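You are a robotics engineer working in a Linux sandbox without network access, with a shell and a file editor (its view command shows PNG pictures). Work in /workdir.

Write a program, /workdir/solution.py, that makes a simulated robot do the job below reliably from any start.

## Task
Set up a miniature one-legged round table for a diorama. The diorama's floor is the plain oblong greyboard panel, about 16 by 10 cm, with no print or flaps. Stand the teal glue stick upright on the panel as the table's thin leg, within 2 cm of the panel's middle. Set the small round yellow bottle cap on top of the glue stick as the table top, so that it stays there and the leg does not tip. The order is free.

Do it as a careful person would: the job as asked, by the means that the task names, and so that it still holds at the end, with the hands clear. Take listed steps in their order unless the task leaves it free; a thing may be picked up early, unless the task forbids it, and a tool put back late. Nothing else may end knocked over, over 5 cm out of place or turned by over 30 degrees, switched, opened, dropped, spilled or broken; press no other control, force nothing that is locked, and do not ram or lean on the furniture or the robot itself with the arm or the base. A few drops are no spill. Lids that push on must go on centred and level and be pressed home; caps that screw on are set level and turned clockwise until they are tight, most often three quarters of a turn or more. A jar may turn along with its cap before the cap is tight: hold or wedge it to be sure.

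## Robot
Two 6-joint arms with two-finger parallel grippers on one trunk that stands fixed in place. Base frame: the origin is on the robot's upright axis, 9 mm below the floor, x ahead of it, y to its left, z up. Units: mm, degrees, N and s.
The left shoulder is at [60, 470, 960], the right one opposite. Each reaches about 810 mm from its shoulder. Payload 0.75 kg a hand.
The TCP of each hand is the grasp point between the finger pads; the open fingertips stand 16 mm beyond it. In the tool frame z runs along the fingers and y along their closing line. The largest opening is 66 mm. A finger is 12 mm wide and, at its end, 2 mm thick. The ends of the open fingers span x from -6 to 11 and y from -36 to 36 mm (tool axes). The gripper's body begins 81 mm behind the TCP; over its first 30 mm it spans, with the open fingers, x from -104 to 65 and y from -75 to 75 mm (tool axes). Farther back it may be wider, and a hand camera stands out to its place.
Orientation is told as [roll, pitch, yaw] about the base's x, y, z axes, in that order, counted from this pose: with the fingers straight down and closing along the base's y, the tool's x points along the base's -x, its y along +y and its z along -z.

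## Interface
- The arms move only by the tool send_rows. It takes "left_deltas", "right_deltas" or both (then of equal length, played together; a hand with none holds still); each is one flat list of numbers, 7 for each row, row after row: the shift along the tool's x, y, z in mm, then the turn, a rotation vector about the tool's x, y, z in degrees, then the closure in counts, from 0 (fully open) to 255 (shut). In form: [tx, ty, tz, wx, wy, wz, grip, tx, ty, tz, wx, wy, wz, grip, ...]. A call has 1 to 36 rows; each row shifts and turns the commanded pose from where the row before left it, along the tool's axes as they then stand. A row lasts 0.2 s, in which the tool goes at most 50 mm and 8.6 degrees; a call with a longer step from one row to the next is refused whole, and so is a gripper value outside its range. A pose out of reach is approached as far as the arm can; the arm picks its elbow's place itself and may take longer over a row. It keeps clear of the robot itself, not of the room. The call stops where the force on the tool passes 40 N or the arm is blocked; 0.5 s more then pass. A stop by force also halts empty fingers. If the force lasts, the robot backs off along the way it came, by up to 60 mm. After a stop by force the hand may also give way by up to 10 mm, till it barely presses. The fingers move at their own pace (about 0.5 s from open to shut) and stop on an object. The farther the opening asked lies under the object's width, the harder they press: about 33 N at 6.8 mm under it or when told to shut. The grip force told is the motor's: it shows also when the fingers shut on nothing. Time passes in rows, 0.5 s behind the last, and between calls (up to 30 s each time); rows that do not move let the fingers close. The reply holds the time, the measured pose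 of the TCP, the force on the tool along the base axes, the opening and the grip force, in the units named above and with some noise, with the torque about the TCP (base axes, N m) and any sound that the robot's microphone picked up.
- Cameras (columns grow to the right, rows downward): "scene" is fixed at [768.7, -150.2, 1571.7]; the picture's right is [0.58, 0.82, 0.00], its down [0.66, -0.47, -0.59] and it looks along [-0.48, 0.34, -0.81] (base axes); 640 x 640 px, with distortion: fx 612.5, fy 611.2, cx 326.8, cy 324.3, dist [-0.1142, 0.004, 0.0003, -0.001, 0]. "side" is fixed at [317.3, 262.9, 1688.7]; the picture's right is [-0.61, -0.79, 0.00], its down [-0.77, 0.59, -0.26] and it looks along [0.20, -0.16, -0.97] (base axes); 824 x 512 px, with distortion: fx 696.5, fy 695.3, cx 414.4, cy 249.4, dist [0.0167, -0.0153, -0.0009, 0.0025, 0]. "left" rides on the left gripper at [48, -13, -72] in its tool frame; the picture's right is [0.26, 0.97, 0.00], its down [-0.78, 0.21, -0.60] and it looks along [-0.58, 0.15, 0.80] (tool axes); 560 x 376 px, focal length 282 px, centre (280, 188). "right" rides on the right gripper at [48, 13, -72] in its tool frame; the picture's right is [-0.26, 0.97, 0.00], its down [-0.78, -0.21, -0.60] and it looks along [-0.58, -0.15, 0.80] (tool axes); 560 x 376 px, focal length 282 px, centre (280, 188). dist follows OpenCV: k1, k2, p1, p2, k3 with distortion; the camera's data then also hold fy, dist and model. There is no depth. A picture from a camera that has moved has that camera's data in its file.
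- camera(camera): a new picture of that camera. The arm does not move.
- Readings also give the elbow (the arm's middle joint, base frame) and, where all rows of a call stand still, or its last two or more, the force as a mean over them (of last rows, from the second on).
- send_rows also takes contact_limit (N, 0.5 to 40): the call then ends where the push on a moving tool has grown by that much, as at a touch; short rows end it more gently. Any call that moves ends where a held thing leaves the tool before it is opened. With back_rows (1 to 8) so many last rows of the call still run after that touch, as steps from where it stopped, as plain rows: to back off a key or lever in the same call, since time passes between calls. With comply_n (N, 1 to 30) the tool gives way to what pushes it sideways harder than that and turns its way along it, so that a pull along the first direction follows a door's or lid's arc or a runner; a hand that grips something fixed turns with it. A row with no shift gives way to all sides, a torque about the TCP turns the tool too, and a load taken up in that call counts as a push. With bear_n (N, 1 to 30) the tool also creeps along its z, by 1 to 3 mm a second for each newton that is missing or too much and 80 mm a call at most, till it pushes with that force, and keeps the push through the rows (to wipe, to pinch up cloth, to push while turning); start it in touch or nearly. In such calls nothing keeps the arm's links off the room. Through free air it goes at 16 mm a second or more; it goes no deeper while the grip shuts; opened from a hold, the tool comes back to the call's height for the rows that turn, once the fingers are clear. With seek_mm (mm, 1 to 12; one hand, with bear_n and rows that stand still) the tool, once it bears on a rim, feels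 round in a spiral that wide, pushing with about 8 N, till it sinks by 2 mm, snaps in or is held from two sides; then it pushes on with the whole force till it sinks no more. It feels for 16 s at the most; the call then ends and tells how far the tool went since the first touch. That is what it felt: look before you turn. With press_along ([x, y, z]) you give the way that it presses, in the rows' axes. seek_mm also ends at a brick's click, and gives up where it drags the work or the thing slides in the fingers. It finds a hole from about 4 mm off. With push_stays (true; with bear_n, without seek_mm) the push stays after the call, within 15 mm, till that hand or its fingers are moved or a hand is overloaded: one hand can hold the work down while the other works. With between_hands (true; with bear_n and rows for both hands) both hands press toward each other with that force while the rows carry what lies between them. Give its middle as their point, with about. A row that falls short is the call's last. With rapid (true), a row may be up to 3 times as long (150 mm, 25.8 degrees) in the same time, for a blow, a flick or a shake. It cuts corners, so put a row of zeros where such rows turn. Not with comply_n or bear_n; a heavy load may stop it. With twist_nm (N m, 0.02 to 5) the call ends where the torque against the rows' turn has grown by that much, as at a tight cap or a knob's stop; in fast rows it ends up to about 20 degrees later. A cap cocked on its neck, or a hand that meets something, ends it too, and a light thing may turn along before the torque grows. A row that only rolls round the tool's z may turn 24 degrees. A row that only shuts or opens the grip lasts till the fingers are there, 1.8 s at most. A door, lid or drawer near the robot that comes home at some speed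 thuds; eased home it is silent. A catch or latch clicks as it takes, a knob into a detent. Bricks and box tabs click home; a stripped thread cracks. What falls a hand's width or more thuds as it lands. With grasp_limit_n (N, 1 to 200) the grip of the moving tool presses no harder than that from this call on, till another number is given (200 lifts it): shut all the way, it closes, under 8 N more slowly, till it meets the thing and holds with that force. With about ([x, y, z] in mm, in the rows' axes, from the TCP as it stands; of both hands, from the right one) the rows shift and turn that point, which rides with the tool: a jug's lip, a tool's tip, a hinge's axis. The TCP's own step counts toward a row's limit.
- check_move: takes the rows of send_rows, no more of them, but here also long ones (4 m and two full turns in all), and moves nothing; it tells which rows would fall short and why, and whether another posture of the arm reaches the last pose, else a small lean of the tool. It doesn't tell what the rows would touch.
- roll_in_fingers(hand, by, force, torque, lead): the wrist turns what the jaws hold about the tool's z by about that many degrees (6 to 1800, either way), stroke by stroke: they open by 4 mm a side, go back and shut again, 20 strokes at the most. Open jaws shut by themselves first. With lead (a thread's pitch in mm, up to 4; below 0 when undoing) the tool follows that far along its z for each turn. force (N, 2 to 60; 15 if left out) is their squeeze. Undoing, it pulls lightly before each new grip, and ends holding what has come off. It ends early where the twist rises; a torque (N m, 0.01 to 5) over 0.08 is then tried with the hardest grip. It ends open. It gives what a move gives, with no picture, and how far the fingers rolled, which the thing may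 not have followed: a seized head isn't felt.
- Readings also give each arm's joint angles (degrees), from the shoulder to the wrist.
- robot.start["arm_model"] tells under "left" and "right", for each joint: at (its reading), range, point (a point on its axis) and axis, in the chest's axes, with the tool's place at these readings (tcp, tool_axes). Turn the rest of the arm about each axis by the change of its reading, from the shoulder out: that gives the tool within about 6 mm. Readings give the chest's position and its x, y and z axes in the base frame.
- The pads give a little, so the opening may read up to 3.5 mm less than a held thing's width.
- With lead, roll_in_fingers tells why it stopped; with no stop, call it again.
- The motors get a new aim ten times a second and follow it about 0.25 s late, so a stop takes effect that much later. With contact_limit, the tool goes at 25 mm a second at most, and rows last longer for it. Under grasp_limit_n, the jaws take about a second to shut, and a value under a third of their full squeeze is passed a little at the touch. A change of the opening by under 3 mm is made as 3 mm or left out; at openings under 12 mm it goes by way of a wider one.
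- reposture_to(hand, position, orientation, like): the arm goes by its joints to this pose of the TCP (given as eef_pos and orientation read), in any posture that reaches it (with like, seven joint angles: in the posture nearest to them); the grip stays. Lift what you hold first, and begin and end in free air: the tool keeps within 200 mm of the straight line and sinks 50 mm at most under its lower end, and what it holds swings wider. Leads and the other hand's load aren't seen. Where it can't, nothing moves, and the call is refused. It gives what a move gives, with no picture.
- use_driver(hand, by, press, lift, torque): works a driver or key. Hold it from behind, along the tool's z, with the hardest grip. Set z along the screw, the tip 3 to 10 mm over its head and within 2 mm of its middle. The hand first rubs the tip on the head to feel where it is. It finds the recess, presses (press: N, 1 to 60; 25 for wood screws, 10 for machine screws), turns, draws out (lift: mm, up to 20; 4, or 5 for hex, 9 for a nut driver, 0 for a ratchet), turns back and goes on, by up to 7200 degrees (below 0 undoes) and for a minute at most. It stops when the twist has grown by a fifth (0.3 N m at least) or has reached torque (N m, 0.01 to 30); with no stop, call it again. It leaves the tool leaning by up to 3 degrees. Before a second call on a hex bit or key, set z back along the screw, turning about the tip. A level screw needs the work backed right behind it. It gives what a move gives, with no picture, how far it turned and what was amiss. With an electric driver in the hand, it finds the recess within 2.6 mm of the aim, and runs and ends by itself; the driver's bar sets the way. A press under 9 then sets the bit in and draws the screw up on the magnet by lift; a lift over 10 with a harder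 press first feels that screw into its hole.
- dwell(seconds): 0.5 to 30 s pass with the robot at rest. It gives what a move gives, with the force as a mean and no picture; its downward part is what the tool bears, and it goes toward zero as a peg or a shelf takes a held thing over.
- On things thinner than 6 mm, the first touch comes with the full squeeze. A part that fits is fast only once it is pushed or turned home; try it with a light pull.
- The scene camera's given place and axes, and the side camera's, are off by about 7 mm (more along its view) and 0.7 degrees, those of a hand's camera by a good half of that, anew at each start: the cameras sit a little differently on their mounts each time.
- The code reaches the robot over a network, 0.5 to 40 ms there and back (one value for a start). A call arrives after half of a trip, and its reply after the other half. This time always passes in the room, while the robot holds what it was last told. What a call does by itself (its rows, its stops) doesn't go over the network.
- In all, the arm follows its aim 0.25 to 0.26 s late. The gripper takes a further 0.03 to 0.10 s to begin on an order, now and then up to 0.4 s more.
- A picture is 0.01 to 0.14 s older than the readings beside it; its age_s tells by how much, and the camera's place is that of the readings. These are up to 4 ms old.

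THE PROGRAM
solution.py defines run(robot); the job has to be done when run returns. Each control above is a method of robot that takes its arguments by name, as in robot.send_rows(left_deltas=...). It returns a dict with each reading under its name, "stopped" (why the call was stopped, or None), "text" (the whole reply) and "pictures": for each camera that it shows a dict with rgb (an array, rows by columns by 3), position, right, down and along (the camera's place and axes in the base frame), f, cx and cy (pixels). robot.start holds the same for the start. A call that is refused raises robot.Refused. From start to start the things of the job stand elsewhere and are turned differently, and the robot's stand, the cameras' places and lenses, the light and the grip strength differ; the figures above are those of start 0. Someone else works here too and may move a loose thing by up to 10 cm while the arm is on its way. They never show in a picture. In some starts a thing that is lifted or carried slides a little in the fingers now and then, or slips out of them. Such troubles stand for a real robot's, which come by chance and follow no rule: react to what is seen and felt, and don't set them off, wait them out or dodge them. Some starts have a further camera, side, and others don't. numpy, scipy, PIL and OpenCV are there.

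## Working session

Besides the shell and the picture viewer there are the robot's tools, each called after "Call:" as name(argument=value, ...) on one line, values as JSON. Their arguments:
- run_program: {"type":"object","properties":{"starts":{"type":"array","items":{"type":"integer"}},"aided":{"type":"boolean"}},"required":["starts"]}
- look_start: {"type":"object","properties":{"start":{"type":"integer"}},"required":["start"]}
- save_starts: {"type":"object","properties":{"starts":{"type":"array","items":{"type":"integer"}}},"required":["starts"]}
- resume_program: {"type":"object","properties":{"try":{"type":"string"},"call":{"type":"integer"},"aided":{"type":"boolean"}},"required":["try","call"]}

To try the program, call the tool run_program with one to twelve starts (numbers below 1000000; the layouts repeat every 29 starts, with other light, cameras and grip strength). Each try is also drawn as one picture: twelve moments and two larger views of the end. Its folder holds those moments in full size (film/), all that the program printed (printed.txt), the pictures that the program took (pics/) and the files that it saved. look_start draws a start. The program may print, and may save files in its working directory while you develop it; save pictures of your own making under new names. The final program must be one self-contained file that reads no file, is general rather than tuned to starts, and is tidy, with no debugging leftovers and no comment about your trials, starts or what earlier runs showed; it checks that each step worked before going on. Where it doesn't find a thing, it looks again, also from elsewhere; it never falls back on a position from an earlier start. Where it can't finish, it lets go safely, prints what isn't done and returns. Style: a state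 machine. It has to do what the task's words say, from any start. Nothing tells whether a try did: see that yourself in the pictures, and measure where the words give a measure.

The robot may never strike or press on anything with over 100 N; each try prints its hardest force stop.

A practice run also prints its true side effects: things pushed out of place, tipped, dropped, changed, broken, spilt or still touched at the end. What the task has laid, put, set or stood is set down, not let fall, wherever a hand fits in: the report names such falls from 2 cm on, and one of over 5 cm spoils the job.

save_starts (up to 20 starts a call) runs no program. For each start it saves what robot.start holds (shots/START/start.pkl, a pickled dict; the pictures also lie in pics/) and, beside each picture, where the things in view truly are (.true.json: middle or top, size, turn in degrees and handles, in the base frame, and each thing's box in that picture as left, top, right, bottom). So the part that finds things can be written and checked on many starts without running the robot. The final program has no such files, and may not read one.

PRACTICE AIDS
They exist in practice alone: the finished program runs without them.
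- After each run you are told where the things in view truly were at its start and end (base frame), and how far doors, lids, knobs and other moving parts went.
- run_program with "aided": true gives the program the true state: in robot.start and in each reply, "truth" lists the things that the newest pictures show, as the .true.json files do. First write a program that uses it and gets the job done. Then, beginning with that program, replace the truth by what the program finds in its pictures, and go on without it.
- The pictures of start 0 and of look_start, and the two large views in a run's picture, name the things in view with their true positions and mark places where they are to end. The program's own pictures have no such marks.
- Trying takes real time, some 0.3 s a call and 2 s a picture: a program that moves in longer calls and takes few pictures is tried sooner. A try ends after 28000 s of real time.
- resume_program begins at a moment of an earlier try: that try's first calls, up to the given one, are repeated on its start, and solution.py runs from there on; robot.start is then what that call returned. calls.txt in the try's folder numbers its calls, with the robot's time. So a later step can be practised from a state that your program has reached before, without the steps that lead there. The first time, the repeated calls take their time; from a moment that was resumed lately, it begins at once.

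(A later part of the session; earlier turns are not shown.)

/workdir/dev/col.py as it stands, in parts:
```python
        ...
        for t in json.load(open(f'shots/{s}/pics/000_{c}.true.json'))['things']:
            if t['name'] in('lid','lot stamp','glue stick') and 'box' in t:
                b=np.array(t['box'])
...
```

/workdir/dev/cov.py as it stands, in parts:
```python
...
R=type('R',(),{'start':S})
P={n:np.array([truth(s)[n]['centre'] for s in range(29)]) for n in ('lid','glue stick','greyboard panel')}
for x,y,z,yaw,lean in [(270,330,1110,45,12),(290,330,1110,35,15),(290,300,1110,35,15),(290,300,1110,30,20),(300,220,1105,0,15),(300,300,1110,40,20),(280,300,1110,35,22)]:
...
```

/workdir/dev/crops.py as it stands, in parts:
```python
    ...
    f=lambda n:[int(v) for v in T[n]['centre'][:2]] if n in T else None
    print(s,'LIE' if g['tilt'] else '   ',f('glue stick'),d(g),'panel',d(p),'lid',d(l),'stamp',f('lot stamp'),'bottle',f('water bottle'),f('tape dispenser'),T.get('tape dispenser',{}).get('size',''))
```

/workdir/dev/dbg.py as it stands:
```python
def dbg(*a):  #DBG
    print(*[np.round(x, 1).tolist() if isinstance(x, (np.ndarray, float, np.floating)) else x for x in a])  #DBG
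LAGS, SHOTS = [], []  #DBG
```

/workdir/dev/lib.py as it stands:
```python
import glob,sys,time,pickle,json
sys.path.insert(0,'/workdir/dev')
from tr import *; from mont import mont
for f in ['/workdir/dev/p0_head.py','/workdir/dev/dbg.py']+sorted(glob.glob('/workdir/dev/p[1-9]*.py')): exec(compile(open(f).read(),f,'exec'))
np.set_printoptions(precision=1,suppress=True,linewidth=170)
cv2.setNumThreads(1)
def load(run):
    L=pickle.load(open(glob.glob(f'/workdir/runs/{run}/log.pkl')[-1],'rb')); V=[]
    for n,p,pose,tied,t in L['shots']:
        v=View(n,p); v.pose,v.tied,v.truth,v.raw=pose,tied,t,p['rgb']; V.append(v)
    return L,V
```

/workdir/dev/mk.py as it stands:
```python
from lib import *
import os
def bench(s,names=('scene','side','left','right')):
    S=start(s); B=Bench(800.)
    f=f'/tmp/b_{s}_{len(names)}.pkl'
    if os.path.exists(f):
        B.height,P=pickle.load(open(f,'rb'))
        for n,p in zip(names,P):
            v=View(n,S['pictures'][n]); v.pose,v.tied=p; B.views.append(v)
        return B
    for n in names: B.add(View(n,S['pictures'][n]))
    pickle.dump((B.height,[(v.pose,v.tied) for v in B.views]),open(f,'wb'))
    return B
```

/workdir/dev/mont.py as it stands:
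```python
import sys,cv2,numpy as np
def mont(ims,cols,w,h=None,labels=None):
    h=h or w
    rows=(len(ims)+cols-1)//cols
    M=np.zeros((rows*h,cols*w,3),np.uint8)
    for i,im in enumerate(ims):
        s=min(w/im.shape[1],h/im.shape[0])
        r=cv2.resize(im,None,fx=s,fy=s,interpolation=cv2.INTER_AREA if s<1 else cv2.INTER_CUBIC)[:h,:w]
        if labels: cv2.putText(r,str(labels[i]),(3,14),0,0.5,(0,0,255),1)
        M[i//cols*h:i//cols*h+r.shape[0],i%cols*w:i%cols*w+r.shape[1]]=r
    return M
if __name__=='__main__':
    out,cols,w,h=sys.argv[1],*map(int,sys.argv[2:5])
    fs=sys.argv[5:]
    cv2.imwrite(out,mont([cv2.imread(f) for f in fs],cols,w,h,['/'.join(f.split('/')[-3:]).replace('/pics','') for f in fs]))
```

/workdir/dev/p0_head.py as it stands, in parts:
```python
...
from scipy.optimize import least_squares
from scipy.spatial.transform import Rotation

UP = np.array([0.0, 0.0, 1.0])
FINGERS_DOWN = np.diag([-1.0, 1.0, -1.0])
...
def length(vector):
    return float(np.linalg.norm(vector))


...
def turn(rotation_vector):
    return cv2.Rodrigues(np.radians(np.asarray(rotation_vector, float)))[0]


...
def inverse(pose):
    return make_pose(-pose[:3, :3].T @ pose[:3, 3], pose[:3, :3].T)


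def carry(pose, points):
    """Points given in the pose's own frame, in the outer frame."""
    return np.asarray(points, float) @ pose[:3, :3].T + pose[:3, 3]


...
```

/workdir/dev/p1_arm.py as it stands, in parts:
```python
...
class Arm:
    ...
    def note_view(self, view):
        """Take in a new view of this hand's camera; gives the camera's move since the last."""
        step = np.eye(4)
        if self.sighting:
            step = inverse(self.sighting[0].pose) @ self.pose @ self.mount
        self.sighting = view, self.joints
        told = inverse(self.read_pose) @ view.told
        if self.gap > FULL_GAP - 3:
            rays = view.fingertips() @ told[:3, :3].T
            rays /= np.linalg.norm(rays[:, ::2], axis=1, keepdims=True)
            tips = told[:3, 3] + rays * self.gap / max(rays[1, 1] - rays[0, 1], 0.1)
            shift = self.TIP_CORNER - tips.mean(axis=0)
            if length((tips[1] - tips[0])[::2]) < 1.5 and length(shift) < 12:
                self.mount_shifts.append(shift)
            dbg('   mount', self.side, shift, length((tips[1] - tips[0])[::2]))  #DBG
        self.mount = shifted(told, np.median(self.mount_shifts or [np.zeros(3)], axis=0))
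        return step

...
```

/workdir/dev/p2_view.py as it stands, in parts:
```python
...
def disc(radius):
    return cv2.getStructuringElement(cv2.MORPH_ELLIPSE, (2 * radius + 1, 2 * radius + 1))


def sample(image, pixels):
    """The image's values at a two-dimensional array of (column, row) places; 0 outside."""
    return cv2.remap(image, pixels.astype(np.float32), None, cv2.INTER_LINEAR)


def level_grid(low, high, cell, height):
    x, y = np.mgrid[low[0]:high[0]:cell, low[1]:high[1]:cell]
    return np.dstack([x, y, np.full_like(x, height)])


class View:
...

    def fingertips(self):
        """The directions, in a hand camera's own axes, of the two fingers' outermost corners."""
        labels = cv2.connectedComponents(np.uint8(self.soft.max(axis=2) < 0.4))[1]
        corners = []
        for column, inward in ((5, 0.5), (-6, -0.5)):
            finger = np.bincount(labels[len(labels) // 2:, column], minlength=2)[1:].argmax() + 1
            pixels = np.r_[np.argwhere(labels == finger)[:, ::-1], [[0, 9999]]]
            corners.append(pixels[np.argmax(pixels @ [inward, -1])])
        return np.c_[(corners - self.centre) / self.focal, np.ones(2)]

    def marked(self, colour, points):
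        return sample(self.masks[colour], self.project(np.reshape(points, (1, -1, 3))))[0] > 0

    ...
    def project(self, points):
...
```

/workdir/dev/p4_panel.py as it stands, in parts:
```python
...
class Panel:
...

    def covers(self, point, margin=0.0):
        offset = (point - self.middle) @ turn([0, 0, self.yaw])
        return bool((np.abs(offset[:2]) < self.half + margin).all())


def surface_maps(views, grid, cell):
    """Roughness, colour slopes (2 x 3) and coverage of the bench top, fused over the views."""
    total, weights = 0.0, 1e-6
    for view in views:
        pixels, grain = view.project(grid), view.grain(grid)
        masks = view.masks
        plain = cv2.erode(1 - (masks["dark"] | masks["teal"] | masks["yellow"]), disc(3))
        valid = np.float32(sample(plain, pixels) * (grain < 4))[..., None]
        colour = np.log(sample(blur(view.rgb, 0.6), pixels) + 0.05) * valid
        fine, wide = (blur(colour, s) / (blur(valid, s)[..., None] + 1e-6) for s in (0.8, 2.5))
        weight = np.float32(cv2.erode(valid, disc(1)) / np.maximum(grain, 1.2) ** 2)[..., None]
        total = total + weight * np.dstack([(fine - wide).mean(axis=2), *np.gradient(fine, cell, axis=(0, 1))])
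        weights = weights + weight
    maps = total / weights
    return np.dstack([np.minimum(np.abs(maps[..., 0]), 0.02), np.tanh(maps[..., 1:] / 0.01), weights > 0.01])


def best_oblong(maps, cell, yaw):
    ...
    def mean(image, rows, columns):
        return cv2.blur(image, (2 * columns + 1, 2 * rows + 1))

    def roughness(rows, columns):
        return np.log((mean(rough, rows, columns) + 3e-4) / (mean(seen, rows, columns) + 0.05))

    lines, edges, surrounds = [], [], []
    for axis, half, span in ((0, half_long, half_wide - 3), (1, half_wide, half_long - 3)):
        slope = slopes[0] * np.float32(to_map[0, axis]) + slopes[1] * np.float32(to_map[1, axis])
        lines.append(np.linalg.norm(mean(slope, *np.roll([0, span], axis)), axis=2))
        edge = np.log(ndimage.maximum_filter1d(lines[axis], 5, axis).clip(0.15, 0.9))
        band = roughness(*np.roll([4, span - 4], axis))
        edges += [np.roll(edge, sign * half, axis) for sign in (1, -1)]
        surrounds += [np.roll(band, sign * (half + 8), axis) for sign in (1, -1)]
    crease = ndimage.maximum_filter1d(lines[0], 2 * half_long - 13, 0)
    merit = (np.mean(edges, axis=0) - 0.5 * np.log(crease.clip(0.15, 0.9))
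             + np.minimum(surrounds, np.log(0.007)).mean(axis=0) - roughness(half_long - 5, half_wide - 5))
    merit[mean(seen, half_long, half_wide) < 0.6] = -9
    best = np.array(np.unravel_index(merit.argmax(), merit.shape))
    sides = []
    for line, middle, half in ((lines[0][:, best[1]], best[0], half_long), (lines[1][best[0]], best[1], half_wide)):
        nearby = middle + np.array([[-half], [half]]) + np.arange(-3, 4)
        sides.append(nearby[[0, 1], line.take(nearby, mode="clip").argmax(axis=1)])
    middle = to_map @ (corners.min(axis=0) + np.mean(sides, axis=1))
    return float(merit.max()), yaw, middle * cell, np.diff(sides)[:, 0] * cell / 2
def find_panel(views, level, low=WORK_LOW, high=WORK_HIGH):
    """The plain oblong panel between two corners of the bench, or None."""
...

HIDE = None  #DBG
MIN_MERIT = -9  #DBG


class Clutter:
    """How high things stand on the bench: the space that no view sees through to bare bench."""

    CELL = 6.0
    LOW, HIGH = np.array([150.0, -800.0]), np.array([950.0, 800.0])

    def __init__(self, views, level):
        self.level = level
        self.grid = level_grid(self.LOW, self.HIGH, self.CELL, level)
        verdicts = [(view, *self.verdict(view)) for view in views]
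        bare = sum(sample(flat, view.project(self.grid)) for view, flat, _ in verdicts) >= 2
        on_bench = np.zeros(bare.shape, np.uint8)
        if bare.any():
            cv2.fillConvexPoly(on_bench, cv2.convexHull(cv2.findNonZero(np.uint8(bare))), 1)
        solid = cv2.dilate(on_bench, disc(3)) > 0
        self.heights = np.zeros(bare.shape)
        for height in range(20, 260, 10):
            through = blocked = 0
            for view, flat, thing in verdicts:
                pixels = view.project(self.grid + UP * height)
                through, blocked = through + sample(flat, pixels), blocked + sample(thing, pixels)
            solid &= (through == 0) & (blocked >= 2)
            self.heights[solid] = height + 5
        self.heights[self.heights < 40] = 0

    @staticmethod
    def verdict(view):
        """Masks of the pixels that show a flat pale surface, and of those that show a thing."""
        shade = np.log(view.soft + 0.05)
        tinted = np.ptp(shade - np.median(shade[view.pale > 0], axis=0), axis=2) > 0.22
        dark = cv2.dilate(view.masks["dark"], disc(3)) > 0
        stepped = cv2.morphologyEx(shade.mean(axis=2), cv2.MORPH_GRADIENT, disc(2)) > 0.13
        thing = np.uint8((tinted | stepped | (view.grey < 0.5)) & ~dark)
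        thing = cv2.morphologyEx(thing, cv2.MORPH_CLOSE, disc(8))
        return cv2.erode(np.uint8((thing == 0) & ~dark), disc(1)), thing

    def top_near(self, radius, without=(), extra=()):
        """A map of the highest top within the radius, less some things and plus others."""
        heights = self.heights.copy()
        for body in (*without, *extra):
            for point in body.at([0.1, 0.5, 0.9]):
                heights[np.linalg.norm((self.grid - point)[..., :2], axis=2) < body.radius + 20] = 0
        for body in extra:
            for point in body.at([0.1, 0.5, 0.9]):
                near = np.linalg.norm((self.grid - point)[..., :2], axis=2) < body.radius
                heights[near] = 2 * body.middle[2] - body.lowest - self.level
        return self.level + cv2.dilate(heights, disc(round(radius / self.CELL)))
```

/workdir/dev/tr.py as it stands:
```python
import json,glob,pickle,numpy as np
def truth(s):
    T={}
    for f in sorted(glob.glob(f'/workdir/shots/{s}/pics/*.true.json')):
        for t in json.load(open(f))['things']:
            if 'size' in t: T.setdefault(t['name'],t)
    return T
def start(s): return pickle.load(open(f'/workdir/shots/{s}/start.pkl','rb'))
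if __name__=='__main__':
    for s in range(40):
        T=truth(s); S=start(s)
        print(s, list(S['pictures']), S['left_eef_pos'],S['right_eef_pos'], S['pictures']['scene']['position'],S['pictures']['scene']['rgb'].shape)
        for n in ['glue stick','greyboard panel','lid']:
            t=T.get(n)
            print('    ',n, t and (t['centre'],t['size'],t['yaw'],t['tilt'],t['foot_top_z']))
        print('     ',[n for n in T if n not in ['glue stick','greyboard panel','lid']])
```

View /workdir/v/a.png

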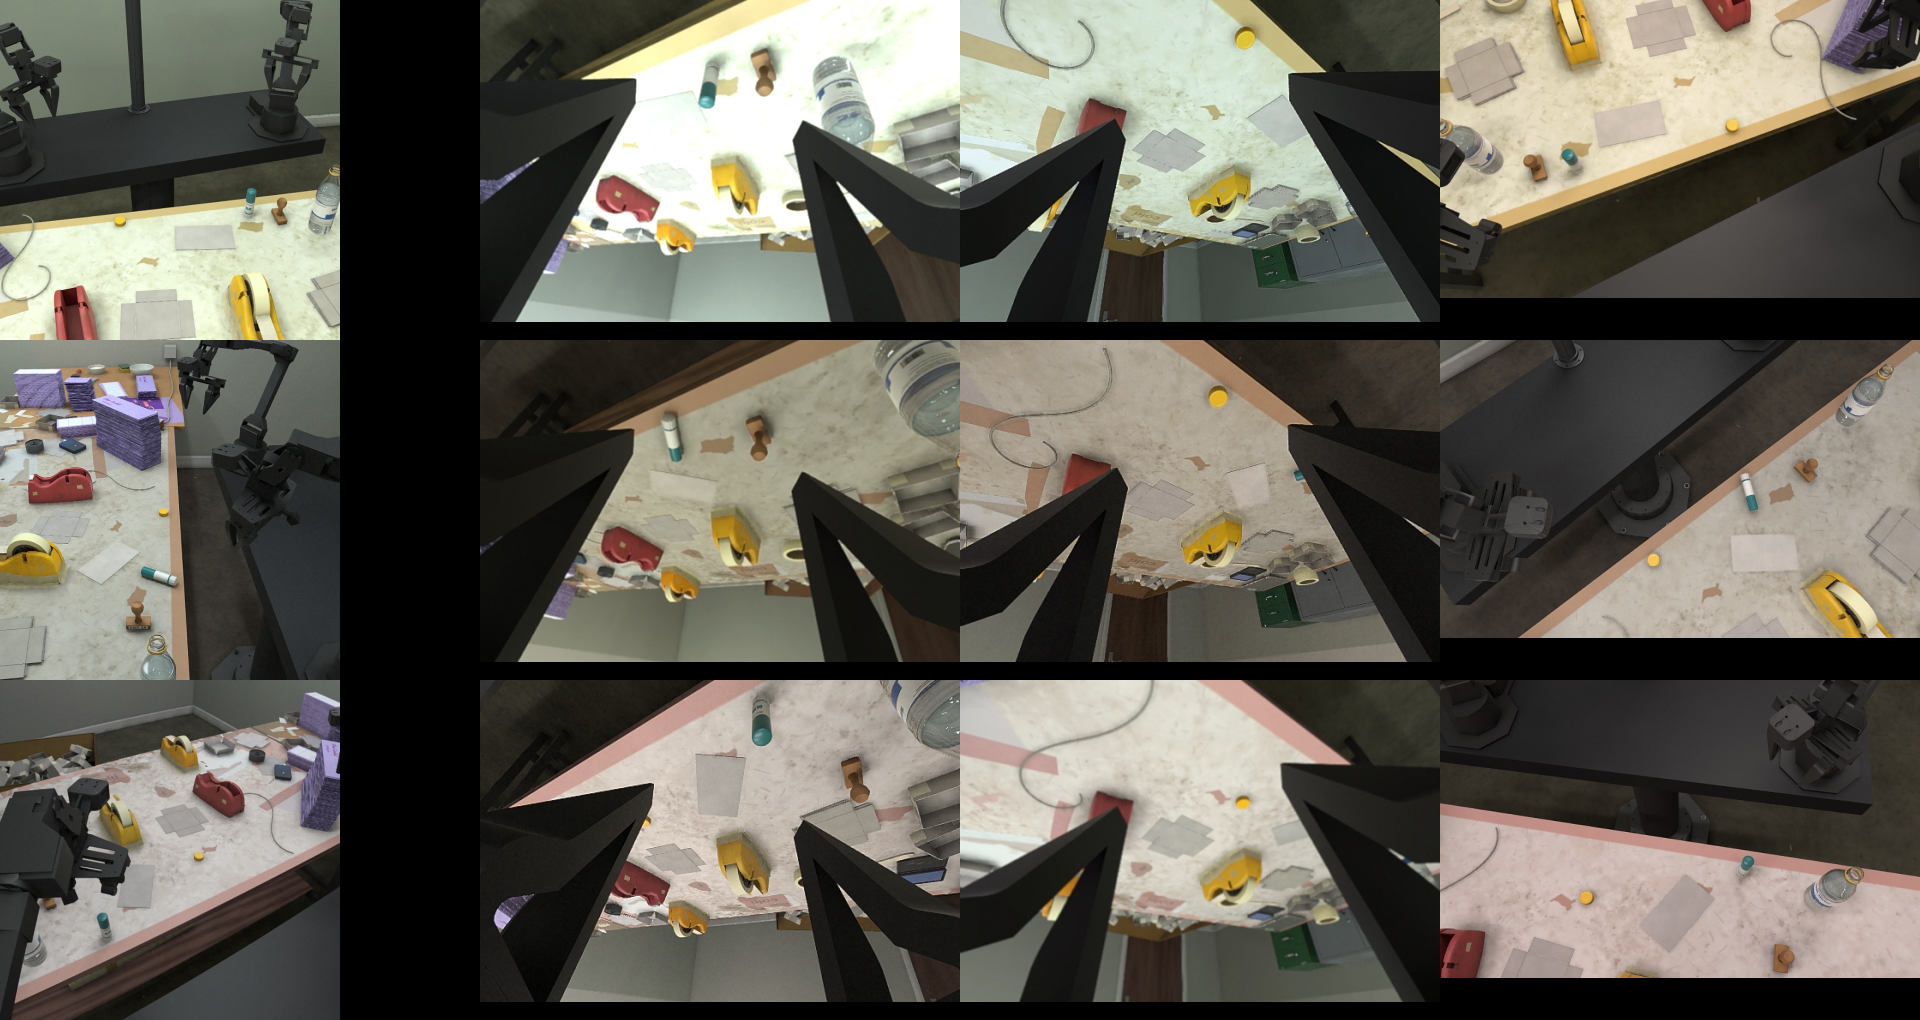

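```bash
cd /workdir && python - <<'E'
import re
s=open('dev/p2_view.py').read()
a=s.index('    def fingertips(self):'); b=s.index('    def marked(')
s=s[:a]+'''    def fingertip(self, expected):
        """The direction of a finger's outermost corner near an expected one, in camera axes."""
        near = expected[:2] / expected[2] * self.focal + self.centre
        window = cv2.circle(np.zeros(self.grey.shape, np.uint8), np.intp(near), 45, 1, -1)
        labels = cv2.connectedComponents(window * (self.soft.max(axis=2) < 0.4))[1]
        finger = np.bincount(labels.ravel(), minlength=2)[1:].argmax() + 1
        pixels = np.r_[np.argwhere(labels == finger)[:, ::-1], [[0, 9999]]]
        corner = pixels[np.argmin(pixels @ [0.5 * np.sign(expected[0]), 1])]
        return np.r_[(corner - self.centre) / self.focal, 1]

'''+s[b:]
open('dev/p2_view.py','w').write(s)
s=open('dev/p1_arm.py').read()
s=s.replace('''            rays = view.fingertips() @ told[:3, :3].T
''','''            corners = carry(inverse(told), self.TIP_CORNER + np.outer([-0.5, 0.5], [0, self.gap, 0]))
            rays = np.array([told[:3, :3] @ view.fingertip(corner) for corner in corners])
''')
open('dev/p1_arm.py','w').write(s)
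s=open('dev/p4_panel.py').read()
s=s.replace("np.tanh(maps[..., 1:] / 0.01)","np.tanh(maps[..., 1:] / SLOPE)").replace("HIDE = None  #DBG","HIDE = None  #DBG\nSLOPE = 0.025  #DBG")
s=s.replace('''plain = cv2.erode(1 - (masks["dark"] | masks["teal"] | masks["yellow"]), disc(3))''','''plain = cv2.erode(1 - ((view.soft.max(axis=2) < 0.42) | masks["teal"] | masks["yellow"]), disc(3))''')
s=s.replace(".clip(0.15, 0.9)",".clip(0.06, 0.7)")
open('dev/p4_panel.py','w').write(s)
E
cat > dev/pan.py <<'E'
from mk import *
import lib
lib.dbg=lambda *a:0
def sets(kind):
    if kind=='survey':
        for f in sorted(glob.glob('/workdir/runs/008_*/log.pkl')):
            L,V=load(f.split('/')[3]); s=int(f.split('start')[1][:2]); yield s,V[4:],L['height'],truth(s%29)['greyboard panel']
            yield s,V[4:7],L['height'],truth(s%29)['greyboard panel']
    else:
        for s in range(*map(int,kind.split('-'))):
            B=bench(s,('scene','left','right','side')); yield s,[v for v in B.views if v.tied],B.height,truth(s)['greyboard panel']
if __name__=='__main__':
  for s,V,h,T in sets(sys.argv[1]):
    t=time.time()
    lib.HIDE=None; p=find_panel(V,h); t=time.time()-t
    lib.HIDE=np.array(T['centre']); q=find_panel(V,h)
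    print(s,len(V),(p.middle-T['centre'])[:2],(p.yaw-T['yaw']+90)%180-90,p.half*2-T['size'][:2],'%.2f  other %.2f'%(p.merit,q.merit),q.middle[:2].round(),'%.1fs'%t)
E
cd dev; export OMP_NUM_THREADS=1; python pan.py survey > /tmp/o1 & python pan.py 0-29 > /tmp/o2; wait; cat /tmp/o1 /tmp/o2
```

```text
58 4 [ 0.  -0.1] 0.0 [-4. -4.] 1.61  other 0.40 [ 433. -399.] 3.2s
58 3 [ 0.2 -1. ] 1.0 [-4. -4.] 1.63  other 0.57 [ 715. -132.] 2.9s
59 4 [-6. -2.] 2.0 [2. 4.] 1.70  other 1.32 [ 691. -141.] 2.8s
59 3 [-5.4 -3.9] 3.0 [2. 4.] 1.53  other 1.28 [ 688. -140.] 2.7s
60 4 [2.6 0.8] 4.0 [4. 2.] 1.63  other 0.87 [ 756. -187.] 2.8s
60 3 [1.2 1.9] 0.0 [4. 2.] 1.60  other 1.14 [ 757. -187.] 2.7s
61 4 [-3.3 -2.3] 2.0 [-4.  0.] 1.49  other 0.31 [526.  99.] 2.6s
61 3 [-3.7 -0.9] 2.0 [-2. -2.] 1.49  other 0.26 [541. 139.] 2.6s
62 4 [ 1.5 -3.2] 0.0 [-2.  0.] 1.39  other 0.72 [684. -63.] 2.7s
62 3 [ 1.7 -2.3] 0.0 [0. 0.] 1.37  other 0.84 [685. -63.] 2.7s
63 4 [-3.3 -1.9] 2.0 [-4. -2.] 1.41  other 0.35 [670. 418.] 2.7s
63 3 [-2.  -2.1] 3.0 [-4. -2.] 1.38  other 0.31 [594. 143.] 2.8s
64 4 [-0.6  0.1] 2.0 [6. 4.] 1.80  other 0.87 [ 693. -117.] 2.8s
64 3 [-0.8  0.4] 0.0 [4. 2.] 1.67  other 0.55 [ 693. -117.] 2.7s
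65 4 [3.1 0.8] 0.0 [-4.  4.] 1.03  other 0.50 [759. -37.] 2.4s
65 3 [3.1 1.8] 0.0 [-4.  6.] 1.03  other 0.60 [805. 405.] 2.5s
67 4 [-1.6  1.5] -1.0 [-2. -4.] 1.49  other 0.33 [ 443. -187.] 2.5s
67 3 [-0.3  1.5] 1.0 [-2. -4.] 1.34  other 0.50 [ 704. -168.] 2.5s
0 4 [-2.7 -2.2] 1.0 [-2. -2.] 1.40  other 0.40 [731. 326.] 2.7s
1 4 [-6.7 -2. ] -2.0 [0. 2.] 1.09  other 0.79 [ 249. -366.] 2.6s
2 4 [-1.4 -2.8] 1.0 [2. 4.] 1.25  other 0.60 [869. 263.] 2.8s
3 4 [ 0.7 -0.7] 0.0 [-6.  0.] 1.18  other 0.99 [ 728. -147.] 2.9s
4 4 [-2.2  3.8] -3.0 [-4. -4.] 1.28  other 0.26 [697. 396.] 2.5s
5 4 [-0.5 -1.6] 2.0 [8. 2.] 1.05  other 0.44 [ 286. -395.] 2.7s
6 4 [-1.3  0.1] -2.0 [-4. -4.] 1.18  other 0.79 [410. -26.] 2.6s
7 4 [ 3.7 -1.5] 0.0 [-4. -4.] 0.92  other 0.29 [761. -39.] 2.6s
8 4 [-0.6  1.7] 3.0 [-4.  0.] 1.23  other 0.49 [ 684. -163.] 2.8s
9 4 [ 4.4 -1.6] 0.0 [2. 6.] 1.37  other 1.19 [ 706. -169.] 2.8s
10 4 [-2. -2.] -2.0 [0. 4.] 1.41  other 0.81 [ 671. -120.] 2.4s
11 4 [4.9 0.3] 3.0 [4. 6.] 1.58  other 0.69 [823. 323.] 2.4s
12 4 [ 3.1 -1.4] 1.0 [0. 2.] 1.41  other 1.16 [704. -93.] 2.6s
13 4 [-1.4  0.6] 0.0 [6. 4.] 1.59  other 0.82 [764. -85.] 3.0s
14 4 [-5.3  1.8] -1.0 [0. 2.] 1.34  other 0.61 [727. -72.] 2.9s
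15 4 [-3.3  1.8] 1.0 [2. 2.] 1.63  other 0.73 [706. -13.] 2.9s
16 4 [ 2.2 -3.5] 1.0 [2. 2.] 1.77  other 1.18 [744.  -5.] 2.9s
17 4 [1.7 0.4] 2.0 [-2. -4.] 1.36  other 0.21 [764. -24.] 2.7s
18 4 [-0.3  2.3] 0.0 [4. 2.] 1.66  other 0.98 [ 745. -175.] 3.0s
19 4 [-1.8  1.9] 0.0 [2. 2.] 1.66  other 0.70 [ 681. -118.] 3.0s
20 4 [-1.1  2.7] 0.0 [ 6. -4.] 1.43  other 0.44 [681. -60.] 3.2s
21 4 [0.1 2.4] 0.0 [2. 2.] 1.50  other 0.54 [746. 300.] 3.1s
22 4 [-1.5 -3.7] -1.0 [ 2. -4.] 1.08  other 0.55 [734. 435.] 3.1s
23 4 [-2.5 -1.3] 0.0 [0. 2.] 1.66  other 1.10 [681. -61.] 3.0s
24 4 [6.2 1.6] 0.0 [4. 4.] 1.75  other 1.14 [ 405. -254.] 3.0s
25 4 [-0.1 -2.5] -1.0 [0. 2.] 1.49  other 0.91 [ 763. -108.] 3.1s
26 4 [-1.5  2. ] 1.0 [-4. -4.] 1.32  other 0.54 [678. -89.] 3.0s
27 4 [2.1 0.2] 1.0 [-2. -2.] 1.65  other 0.30 [785. 300.] 3.2s
28 4 [-2.8  2.6] 0.0 [4. 4.] 1.59  other 1.09 [ 707. -142.] 3.3s
```

```bash
cd /workdir && python - <<'E'
s=open('dev/p4_panel.py').read()
s=s.replace("band = roughness(*np.roll([4, span - 4], axis))","band = roughness(*np.roll([4, half_wide - 5], axis)).clip(max=np.log(0.008))")
s=s.replace("surrounds += [np.roll(band, sign * (half + 8), axis) for sign in (1, -1)]","surrounds.append(np.mean([np.roll(band, sign * (half + 8), axis) for sign in (1, -1)], axis=0))")
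s=s.replace("np.minimum(surrounds, np.log(0.007)).mean(axis=0)","np.minimum(*surrounds)")
open('dev/p4_panel.py','w').write(s)
E
cat > dev/pan2.py <<'E'
from pan import *
R=[]
for s,V,h,T in sets(sys.argv[1]):
    lib.HIDE=None; p=find_panel(V,h)
    lib.HIDE=np.array(T['centre']); q=find_panel(V,h)
    R.append('%d:%.2f/%.2f%s'%(s,p.merit,q.merit,'' if length((p.middle-T['centre'])[:2])<8 else ' WRONG'))
print(' '.join(R))
E
cd dev; export OMP_NUM_THREADS=1; python pan2.py survey > /tmp/o1 & python pan2.py 0-29 > /tmp/o2; wait; cat /tmp/o1 /tmp/o2
python - <<'E'
from pan import *
ims=[]
for s,V,h,T in list(sets('survey'))[2:16:4]:
    g=level_grid((330,-280),(850,200),2.,h+1); m=surface_maps(V,g,2.)
    ims+=[np.uint8(np.repeat(m[...,:1]*12000,3,2).clip(0,255)), np.uint8((128+127*m[...,1:4]).clip(0,255))]
cv2.imwrite('../v/a.png',mont(ims,4,420,450))
E
```

```text
58:1.74/0.44 58:1.73/0.61 59:1.62/1.04 59:1.30/1.05 60:1.67/0.84 60:1.59/0.88 61:1.35/0.44 61:1.34/0.38 62:1.48/0.48 62:1.43/0.64 63:1.47/0.49 63:1.45/0.40 64:1.81/0.40 64:1.66/0.45 65:1.09/0.24 65:1.04/0.51 67:1.60/0.28 67:1.46/0.49
0:1.52/0.41 1:1.07/0.86 2:1.28/0.52 3:1.16/0.65 4:1.40/0.27 5:1.09/0.60 6:1.16/0.92 7:0.95/0.23 8:1.23/0.29 9:1.47/0.68 10:1.40/0.63 11:1.58/0.68 12:1.51/0.79 13:1.72/0.47 14:1.39/0.56 15:1.56/0.62 16:1.79/0.99 17:1.36/0.22 18:1.70/0.99 19:1.80/0.59 20:1.46/0.38 21:1.56/0.61 22:1.09/0.31 23:1.74/1.05 24:1.88/1.04 25:1.31/0.63 26:1.28/0.27 27:1.71/0.24 28:1.64/0.85
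```

View /workdir/v/a.png

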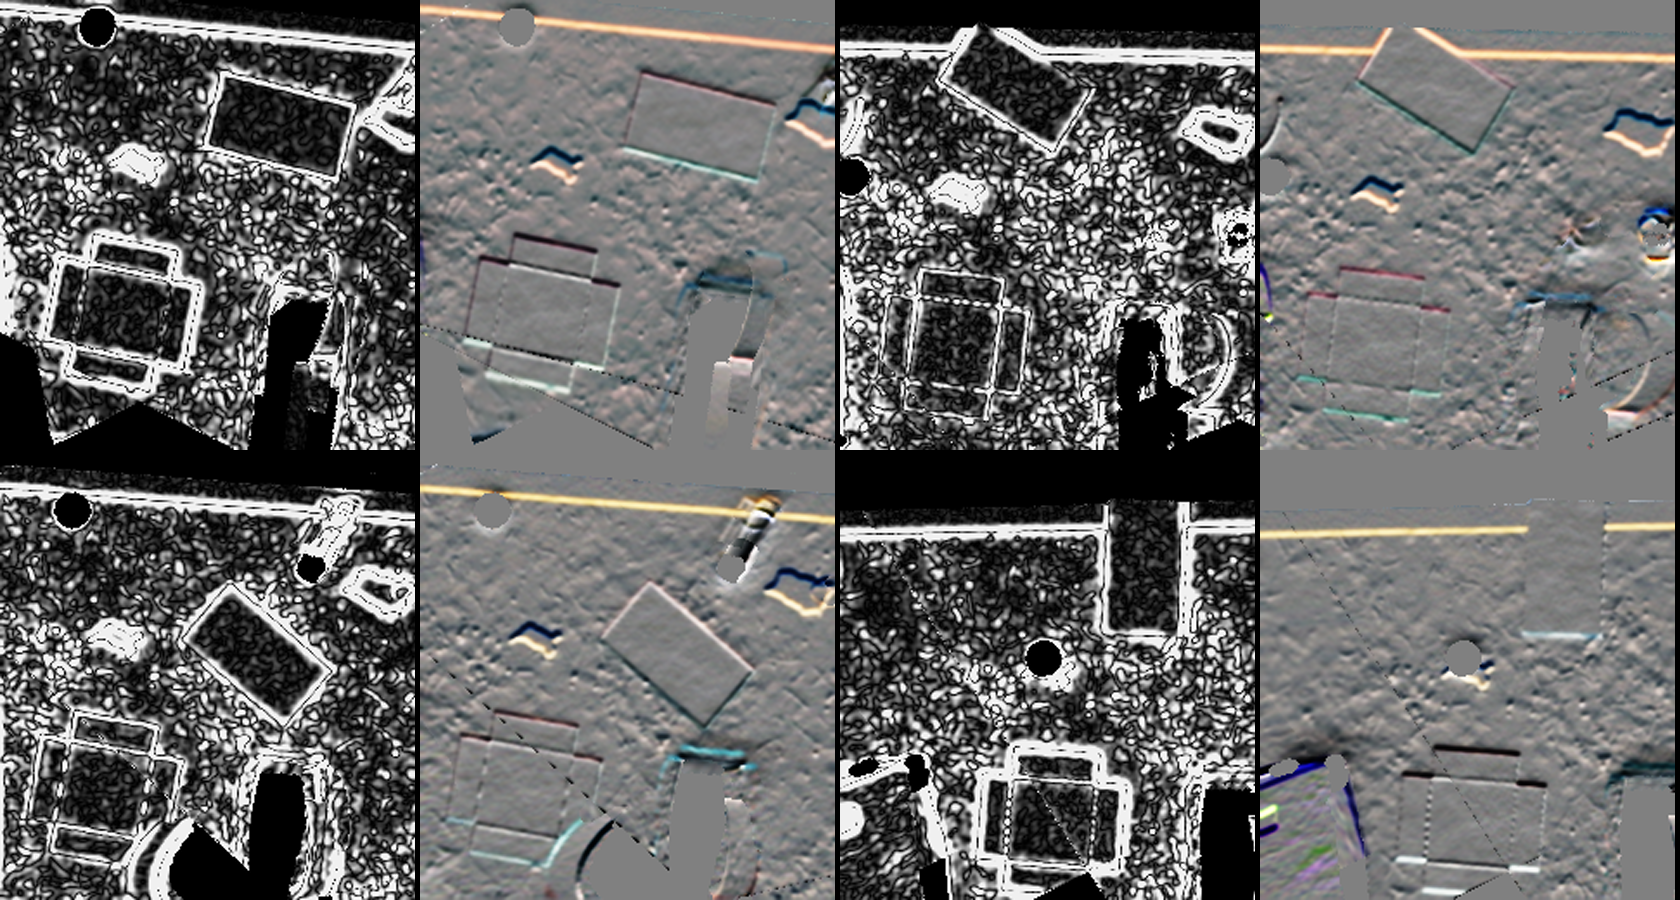

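```bash
cd /workdir && python - <<'E'
s=open('dev/p4_panel.py').read()
s=s.replace('''        masks = view.masks
        plain = cv2.erode(1 - ((view.soft.max(axis=2) < 0.42) | masks["teal"] | masks["yellow"]), disc(3))
''','''        hidden = (view.soft.max(axis=2) < 0.42) | view.masks["teal"] | view.masks["yellow"]
        plain = cv2.erode(1 - hidden, disc(3), borderValue=0)
''')
s=s.replace('''    merit = (np.mean(edges, axis=0) - 0.5 * np.log(crease.clip(0.06, 0.7))
''','''    outer = ndimage.maximum_filter1d(lines[1], 13, 1)
    flaps = np.minimum(*(np.roll(outer, sign * (half_wide + 16), 1) for sign in (1, -1)))
    merit = (np.mean(edges, axis=0) - 0.5 * np.log(crease.clip(0.06, 0.7) * np.maximum(flaps / 0.07, 1))
''')
open('dev/p4_panel.py','w').write(s)
E
cd dev; export OMP_NUM_THREADS=1; python pan2.py survey > /tmp/o1 & python pan2.py 0-29 > /tmp/o2; wait; cat /tmp/o1 /tmp/o2
cat > clut.py <<'E'
from pan import *
ims=[]
for f in sorted(glob.glob('/workdir/runs/008_*/log.pkl')):
    L,V=load(f.split('/')[3]); s=int(f.split('start')[1][:2])
    if len(sys.argv)>1: V=[v for v in V if v.name!='side']
    t=time.time(); C=Clutter(V,L['height']); t=time.time()-t
    im=cv2.resize(cv2.applyColorMap(np.uint8(C.heights.clip(0,255)),cv2.COLORMAP_TURBO),None,fx=2,fy=2,interpolation=0)
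    for n,T in truth(s%29).items():
        if n in ('water bottle','lot stamp','glue stick','tape dispenser','lid','greyboard panel'):
            p=(np.array(T['centre'][:2])-C.LOW)/C.CELL*2; cv2.putText(im,n.split()[-1][:3],(int(p[1])+5,int(p[0])),0,.4,(255,255,255)); cv2.circle(im,(int(p[1]),int(p[0])),2,(255,255,255))
    ims.append(im)
print(t); cv2.imwrite('../v/a.png',mont(ims,3,540,274))
E
python clut.py
```

```text
58:1.66/0.49 58:1.66/0.28 59:1.54/0.77 59:1.23/0.67 60:1.62/0.71 60:1.56/0.79 61:1.27/0.40 61:1.30/0.34 62:1.45/0.33 62:1.13/0.42 63:1.18/0.48 63:1.15/0.32 64:1.78/0.45 64:1.63/0.55 65:1.09/0.15 65:1.04/0.51 67:1.60/0.19 67:1.46/0.23
0:1.36/0.41 1:0.91/0.84 2:1.06/0.28 3:0.99/0.42 4:1.01/0.30 5:0.79/0.61 6:1.00/0.33 7:0.74/0.16 8:1.14/0.29 9:1.47/0.13 10:1.29/0.03 11:1.42/0.68 12:1.14/0.04 13:1.71/0.60 14:1.19/0.00 15:1.18/0.20 16:1.72/0.28 17:1.17/0.04 18:1.47/0.23 19:1.80/0.68 20:1.26/0.37 21:1.57/0.11 22:0.95/0.28 23:1.22/0.30 24:1.88/1.04 25:1.31/0.39 26:0.86/-0.04 27:1.68/0.14 28:1.57/0.53
0.5851986408233643
```

View /workdir/v/a.png

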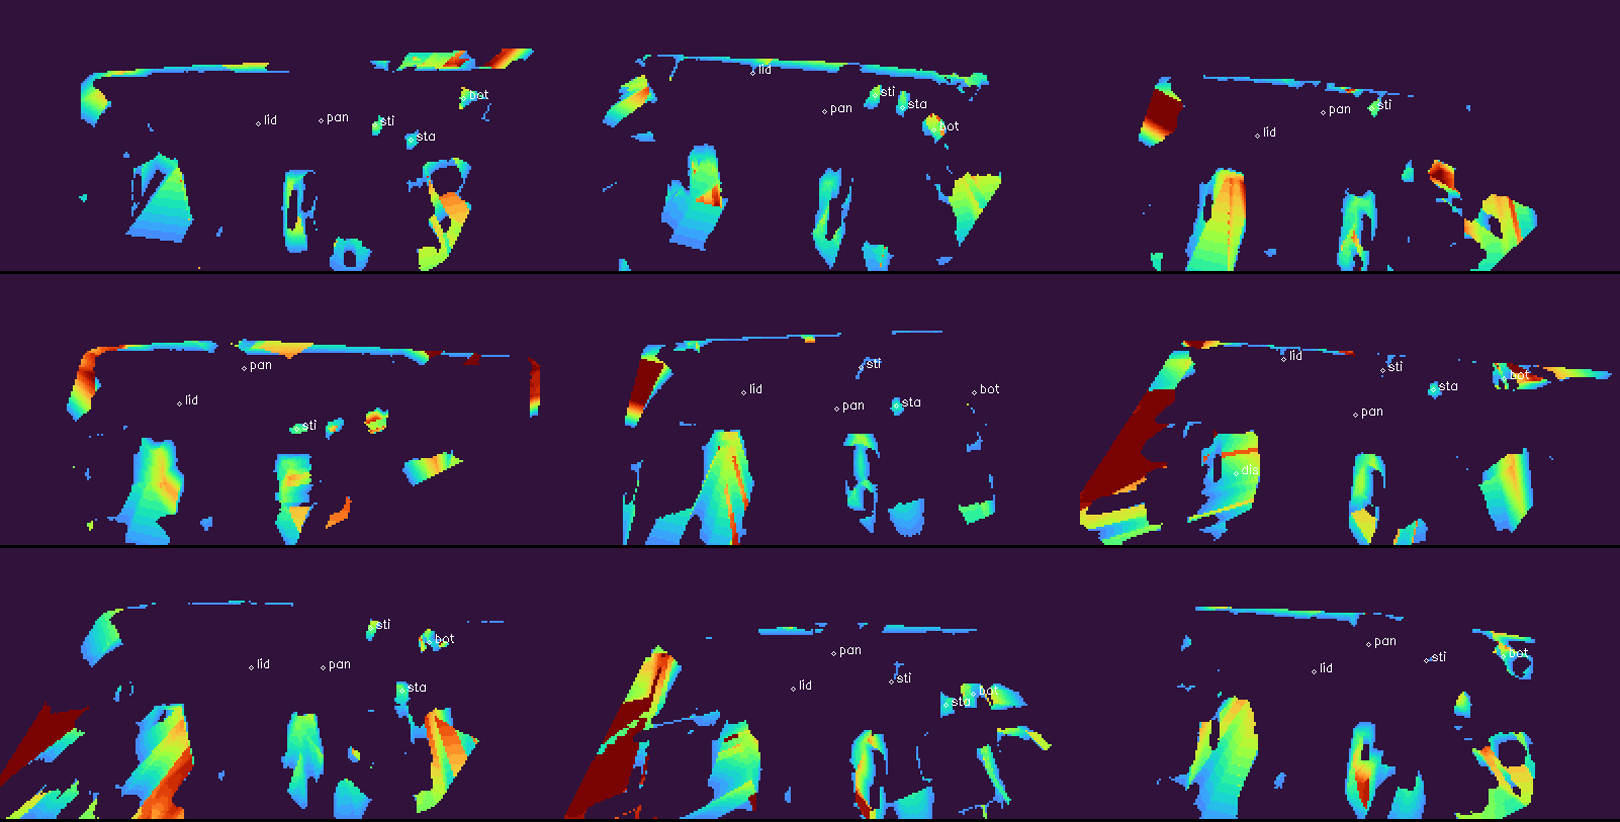

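```bash
cd /workdir/dev; export OMP_NUM_THREADS=1; python - <<'E'
from lib import *
ims=[]
for s in (62,67,65):
    L,V=load(f'008_start{s}'); b=np.array({62:[503,489,910],67:[472,456,904],65:[583,484,905]}[s])
    for v in [V[1],V[4],V[5],V[7]]:
        flat,thing=Clutter.verdict(v); im=v.raw[...,::-1].copy()
        cv2.drawContours(im,cv2.findContours(flat,cv2.RETR_LIST,cv2.CHAIN_APPROX_NONE)[0],-1,(0,0,255),1)
        for z in (-100,0,100): cv2.circle(im,np.intp(v.project(b+[0,0,z])),3,(0,255,0),-1)
        ims.append(im)
cv2.imwrite('../v/a.png',mont(ims,4,480,340))
for s in range(29):
    T=truth(s)
    if 'water bottle' in T:
        d=(np.array(T['water bottle']['centre'])-T['glue stick']['centre'])[:2]; print(s,d,'L' if T['glue stick']['tilt']>45 else '',end='; ')
E
```

```text
0 [-77. 262.] ; 1 [102. 174.] ; 4 [ 77. 338.] L; 5 [ 24. 361.] L; 6 [ 40. 175.] ; 7 [ 37. 241.] L; 8 [  2. 211.] L; 9 [-11. 230.] L; 10 [-35. 258.] L; 11 [ 60. 377.] ; 13 [-189.  274.] ; 15 [-49. 257.] ; 17 [  3. 402.] ; 18 [112. 488.] ; 19 [-120.  252.] ; 20 [-99. 339.] L; 21 [ 34. 366.] ; 22 [ 34. 386.] ; 24 [ 73. 104.] ; 25 [  4. 493.] L; 26 [ 75. 202.] L; 27 [ 45. 173.] ; 28 [ 59. 398.] L; 
```

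View /workdir/v/a.png

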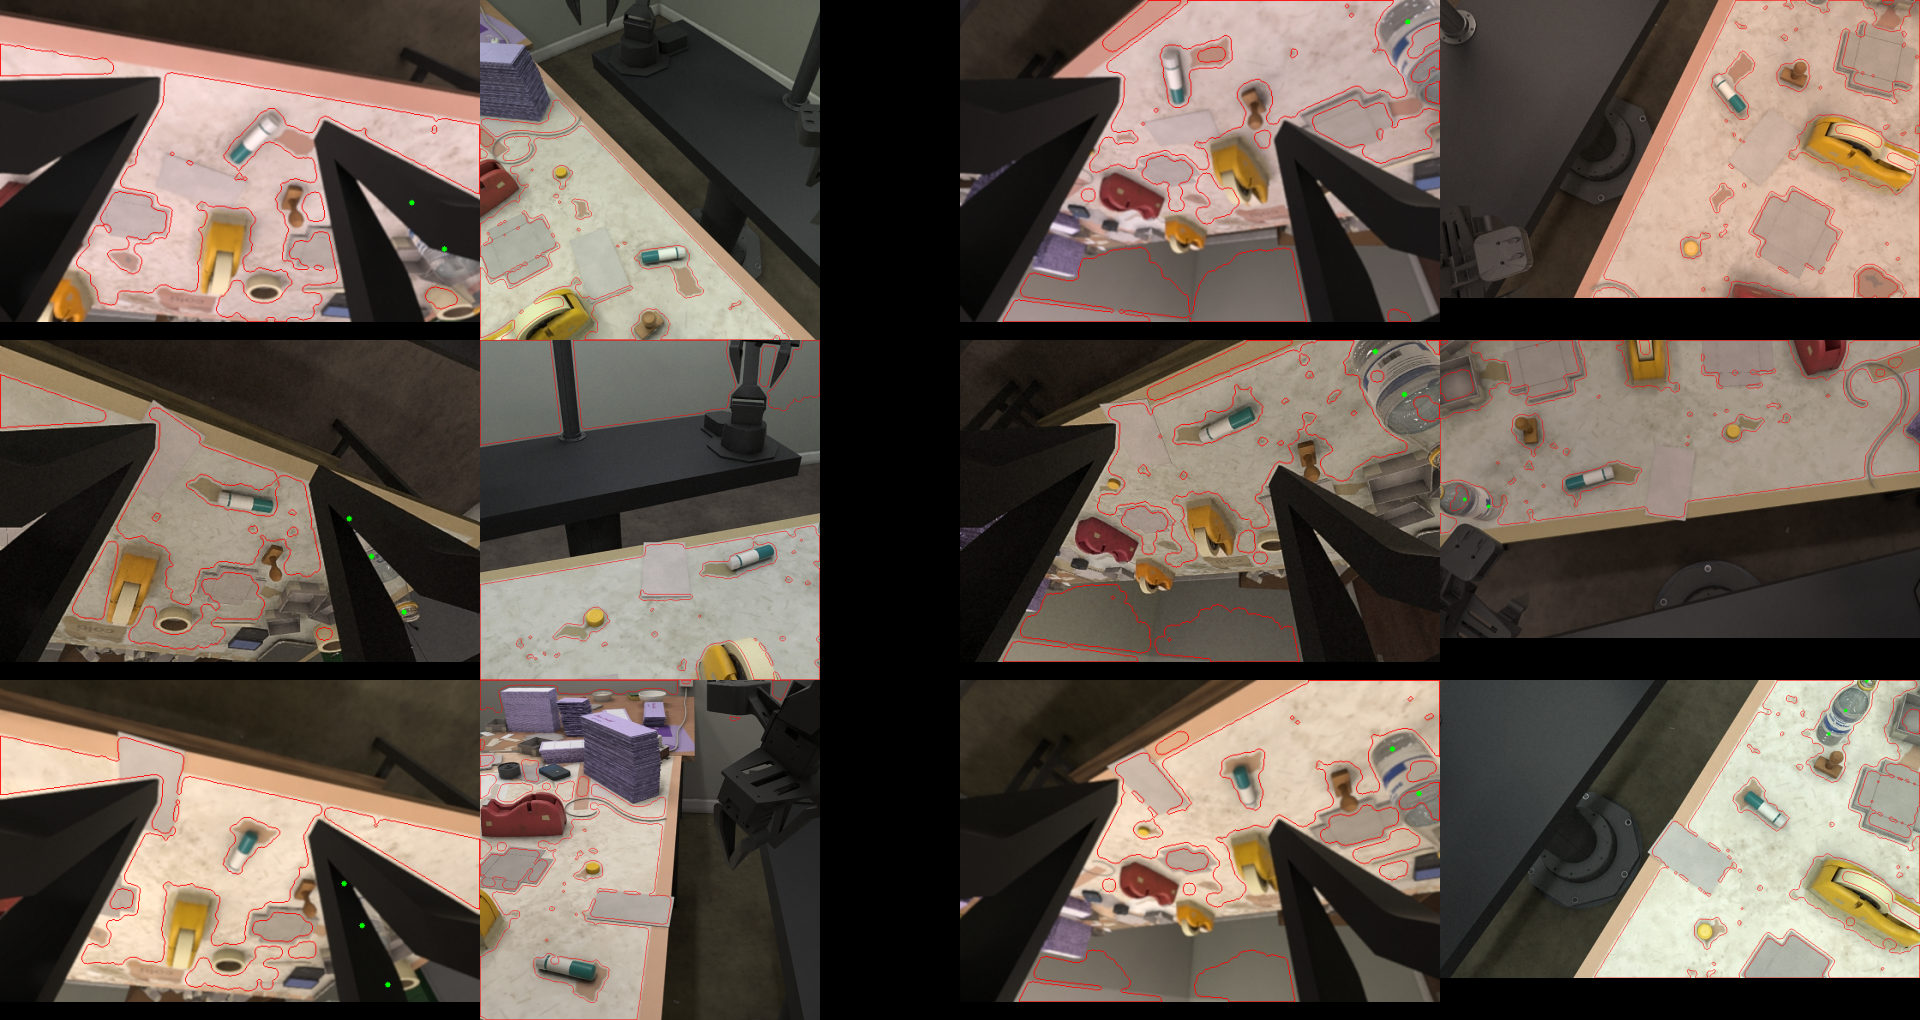

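```bash
cd /workdir && python - <<'E'
s=open('dev/p4_panel.py').read()
s=s[:s.index('class Clutter:')]+'''class Clutter:
    """How high things may stand on the bench: the space that no view sees through."""

    CELL = 6.0
    LOW, HIGH = np.array([150.0, -800.0]), np.array([950.0, 800.0])
    TALL = 240.0

    def __init__(self, views, level, panel):
        self.level = level
        self.grid = level_grid(self.LOW, self.HIGH, self.CELL, level)
        masks = [self.bare_mask(view) for view in views]

        def seen_through(height):
            return sum(sample(mask, view.project(self.grid + UP * height))
                       for view, mask in zip(views, masks))
        self.bare = np.uint8(seen_through(0) >= 2)
        solid = self.behind_front_edge() & ~panel.covers(self.grid, 6)
        heights = np.zeros(solid.shape)
        for height in np.arange(10, self.TALL, 10):
            solid &= seen_through(height) == 0
            heights[solid] = height + 5
        heights = cv2.morphologyEx(heights, cv2.MORPH_OPEN, disc(1))
        self.heights = np.select([heights < 40, heights > 150], [0, self.TALL], heights)

    @staticmethod
    def bare_mask(view):
        """The pixels that show a wide, pale, unbroken surface."""
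        shade = np.log(view.soft + 0.05)
        tinted = np.ptp(shade - np.median(shade[view.pale > 0], axis=0), axis=2) > 0.22
        stepped = cv2.morphologyEx(shade.mean(axis=2), cv2.MORPH_GRADIENT, disc(2)) > 0.13
        bare = cv2.morphologyEx(np.uint8(~tinted & ~stepped & (view.grey > 0.5)), cv2.MORPH_OPEN, disc(5))
        _, labels, stats, _ = cv2.connectedComponentsWithStats(bare)
        areas = np.r_[0, stats[1:, cv2.CC_STAT_AREA]]
        return np.uint8(areas[labels] > 0.2 * areas.max())

    def behind_front_edge(self):
        columns = np.flatnonzero(self.bare.any(axis=0))
        if len(columns) < 10:
            return np.zeros(self.bare.shape, bool)
        edge = self.grid[self.bare.argmax(axis=0)[columns], columns]
        slope, offset = siegelslopes(edge[:, 0], edge[:, 1])
        return self.grid[..., 0] > offset + slope * self.grid[..., 1] + 8

    def near(self, body, margin):
        offsets = self.grid[:, :, None, :2] - body.at(np.linspace(0.1, 0.9, 7))[:, :2]
        return np.linalg.norm(offsets, axis=-1).min(axis=-1) < body.radius + margin

    def clear_away(self, body):
        """Forget what was seen of the stick or the cap, which are reckoned with as measured."""
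        self.heights[self.near(body, 26)] = 0

    def relief(self, bystander):
        """The heights with one more thing on the bench."""
        top = 2 * bystander.middle[2] - bystander.lowest - self.level
        return self.level + np.maximum(self.heights, top * self.near(bystander, 2))

    def lookup(self, table, points):
        cells = np.rint((points[..., :2] - self.LOW) / self.CELL).astype(int)
        cells = cells.clip(0, np.array(table.shape) - 1)
        return table[cells[..., 0], cells[..., 1]]


'''
s=s.replace('''    def covers(self, point, margin=0.0):
        offset = (point - self.middle) @ turn([0, 0, self.yaw])
        return bool((np.abs(offset[:2]) < self.half + margin).all())''','''    def covers(self, points, margin=0.0):
        offsets = (points - self.middle) @ turn([0, 0, self.yaw])
        return (np.abs(offsets[..., :2]) < self.half + margin).all(axis=-1)''')
open('dev/p4_panel.py','w').write(s)
s=open('dev/p0_head.py').read()
s=s.replace("import Rotation\n","import Rotation\nfrom scipy.stats import siegelslopes\n")
open('dev/p0_head.py','w').write(s)
s=open('dev/clut.py').read()
s=s.replace("C=Clutter(V,L['height'])","T=truth(s%29)['greyboard panel']; C=Clutter(V[1:3]+V[4:] if len(V)==8 else V[1:],L['height'],Panel(np.array(T['centre']),T['yaw'],np.array([80,45]),1))")
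open('dev/clut.py','w').write(s)
E
cd dev; export OMP_NUM_THREADS=1; python clut.py; cp ../v/a.png ../v/b.png; python clut.py noside; python mont.py ../v/c.png 1 1620 822 ../v/b.png ../v/a.png
```

```text
0.37863588333129883
0.5161919593811035
```

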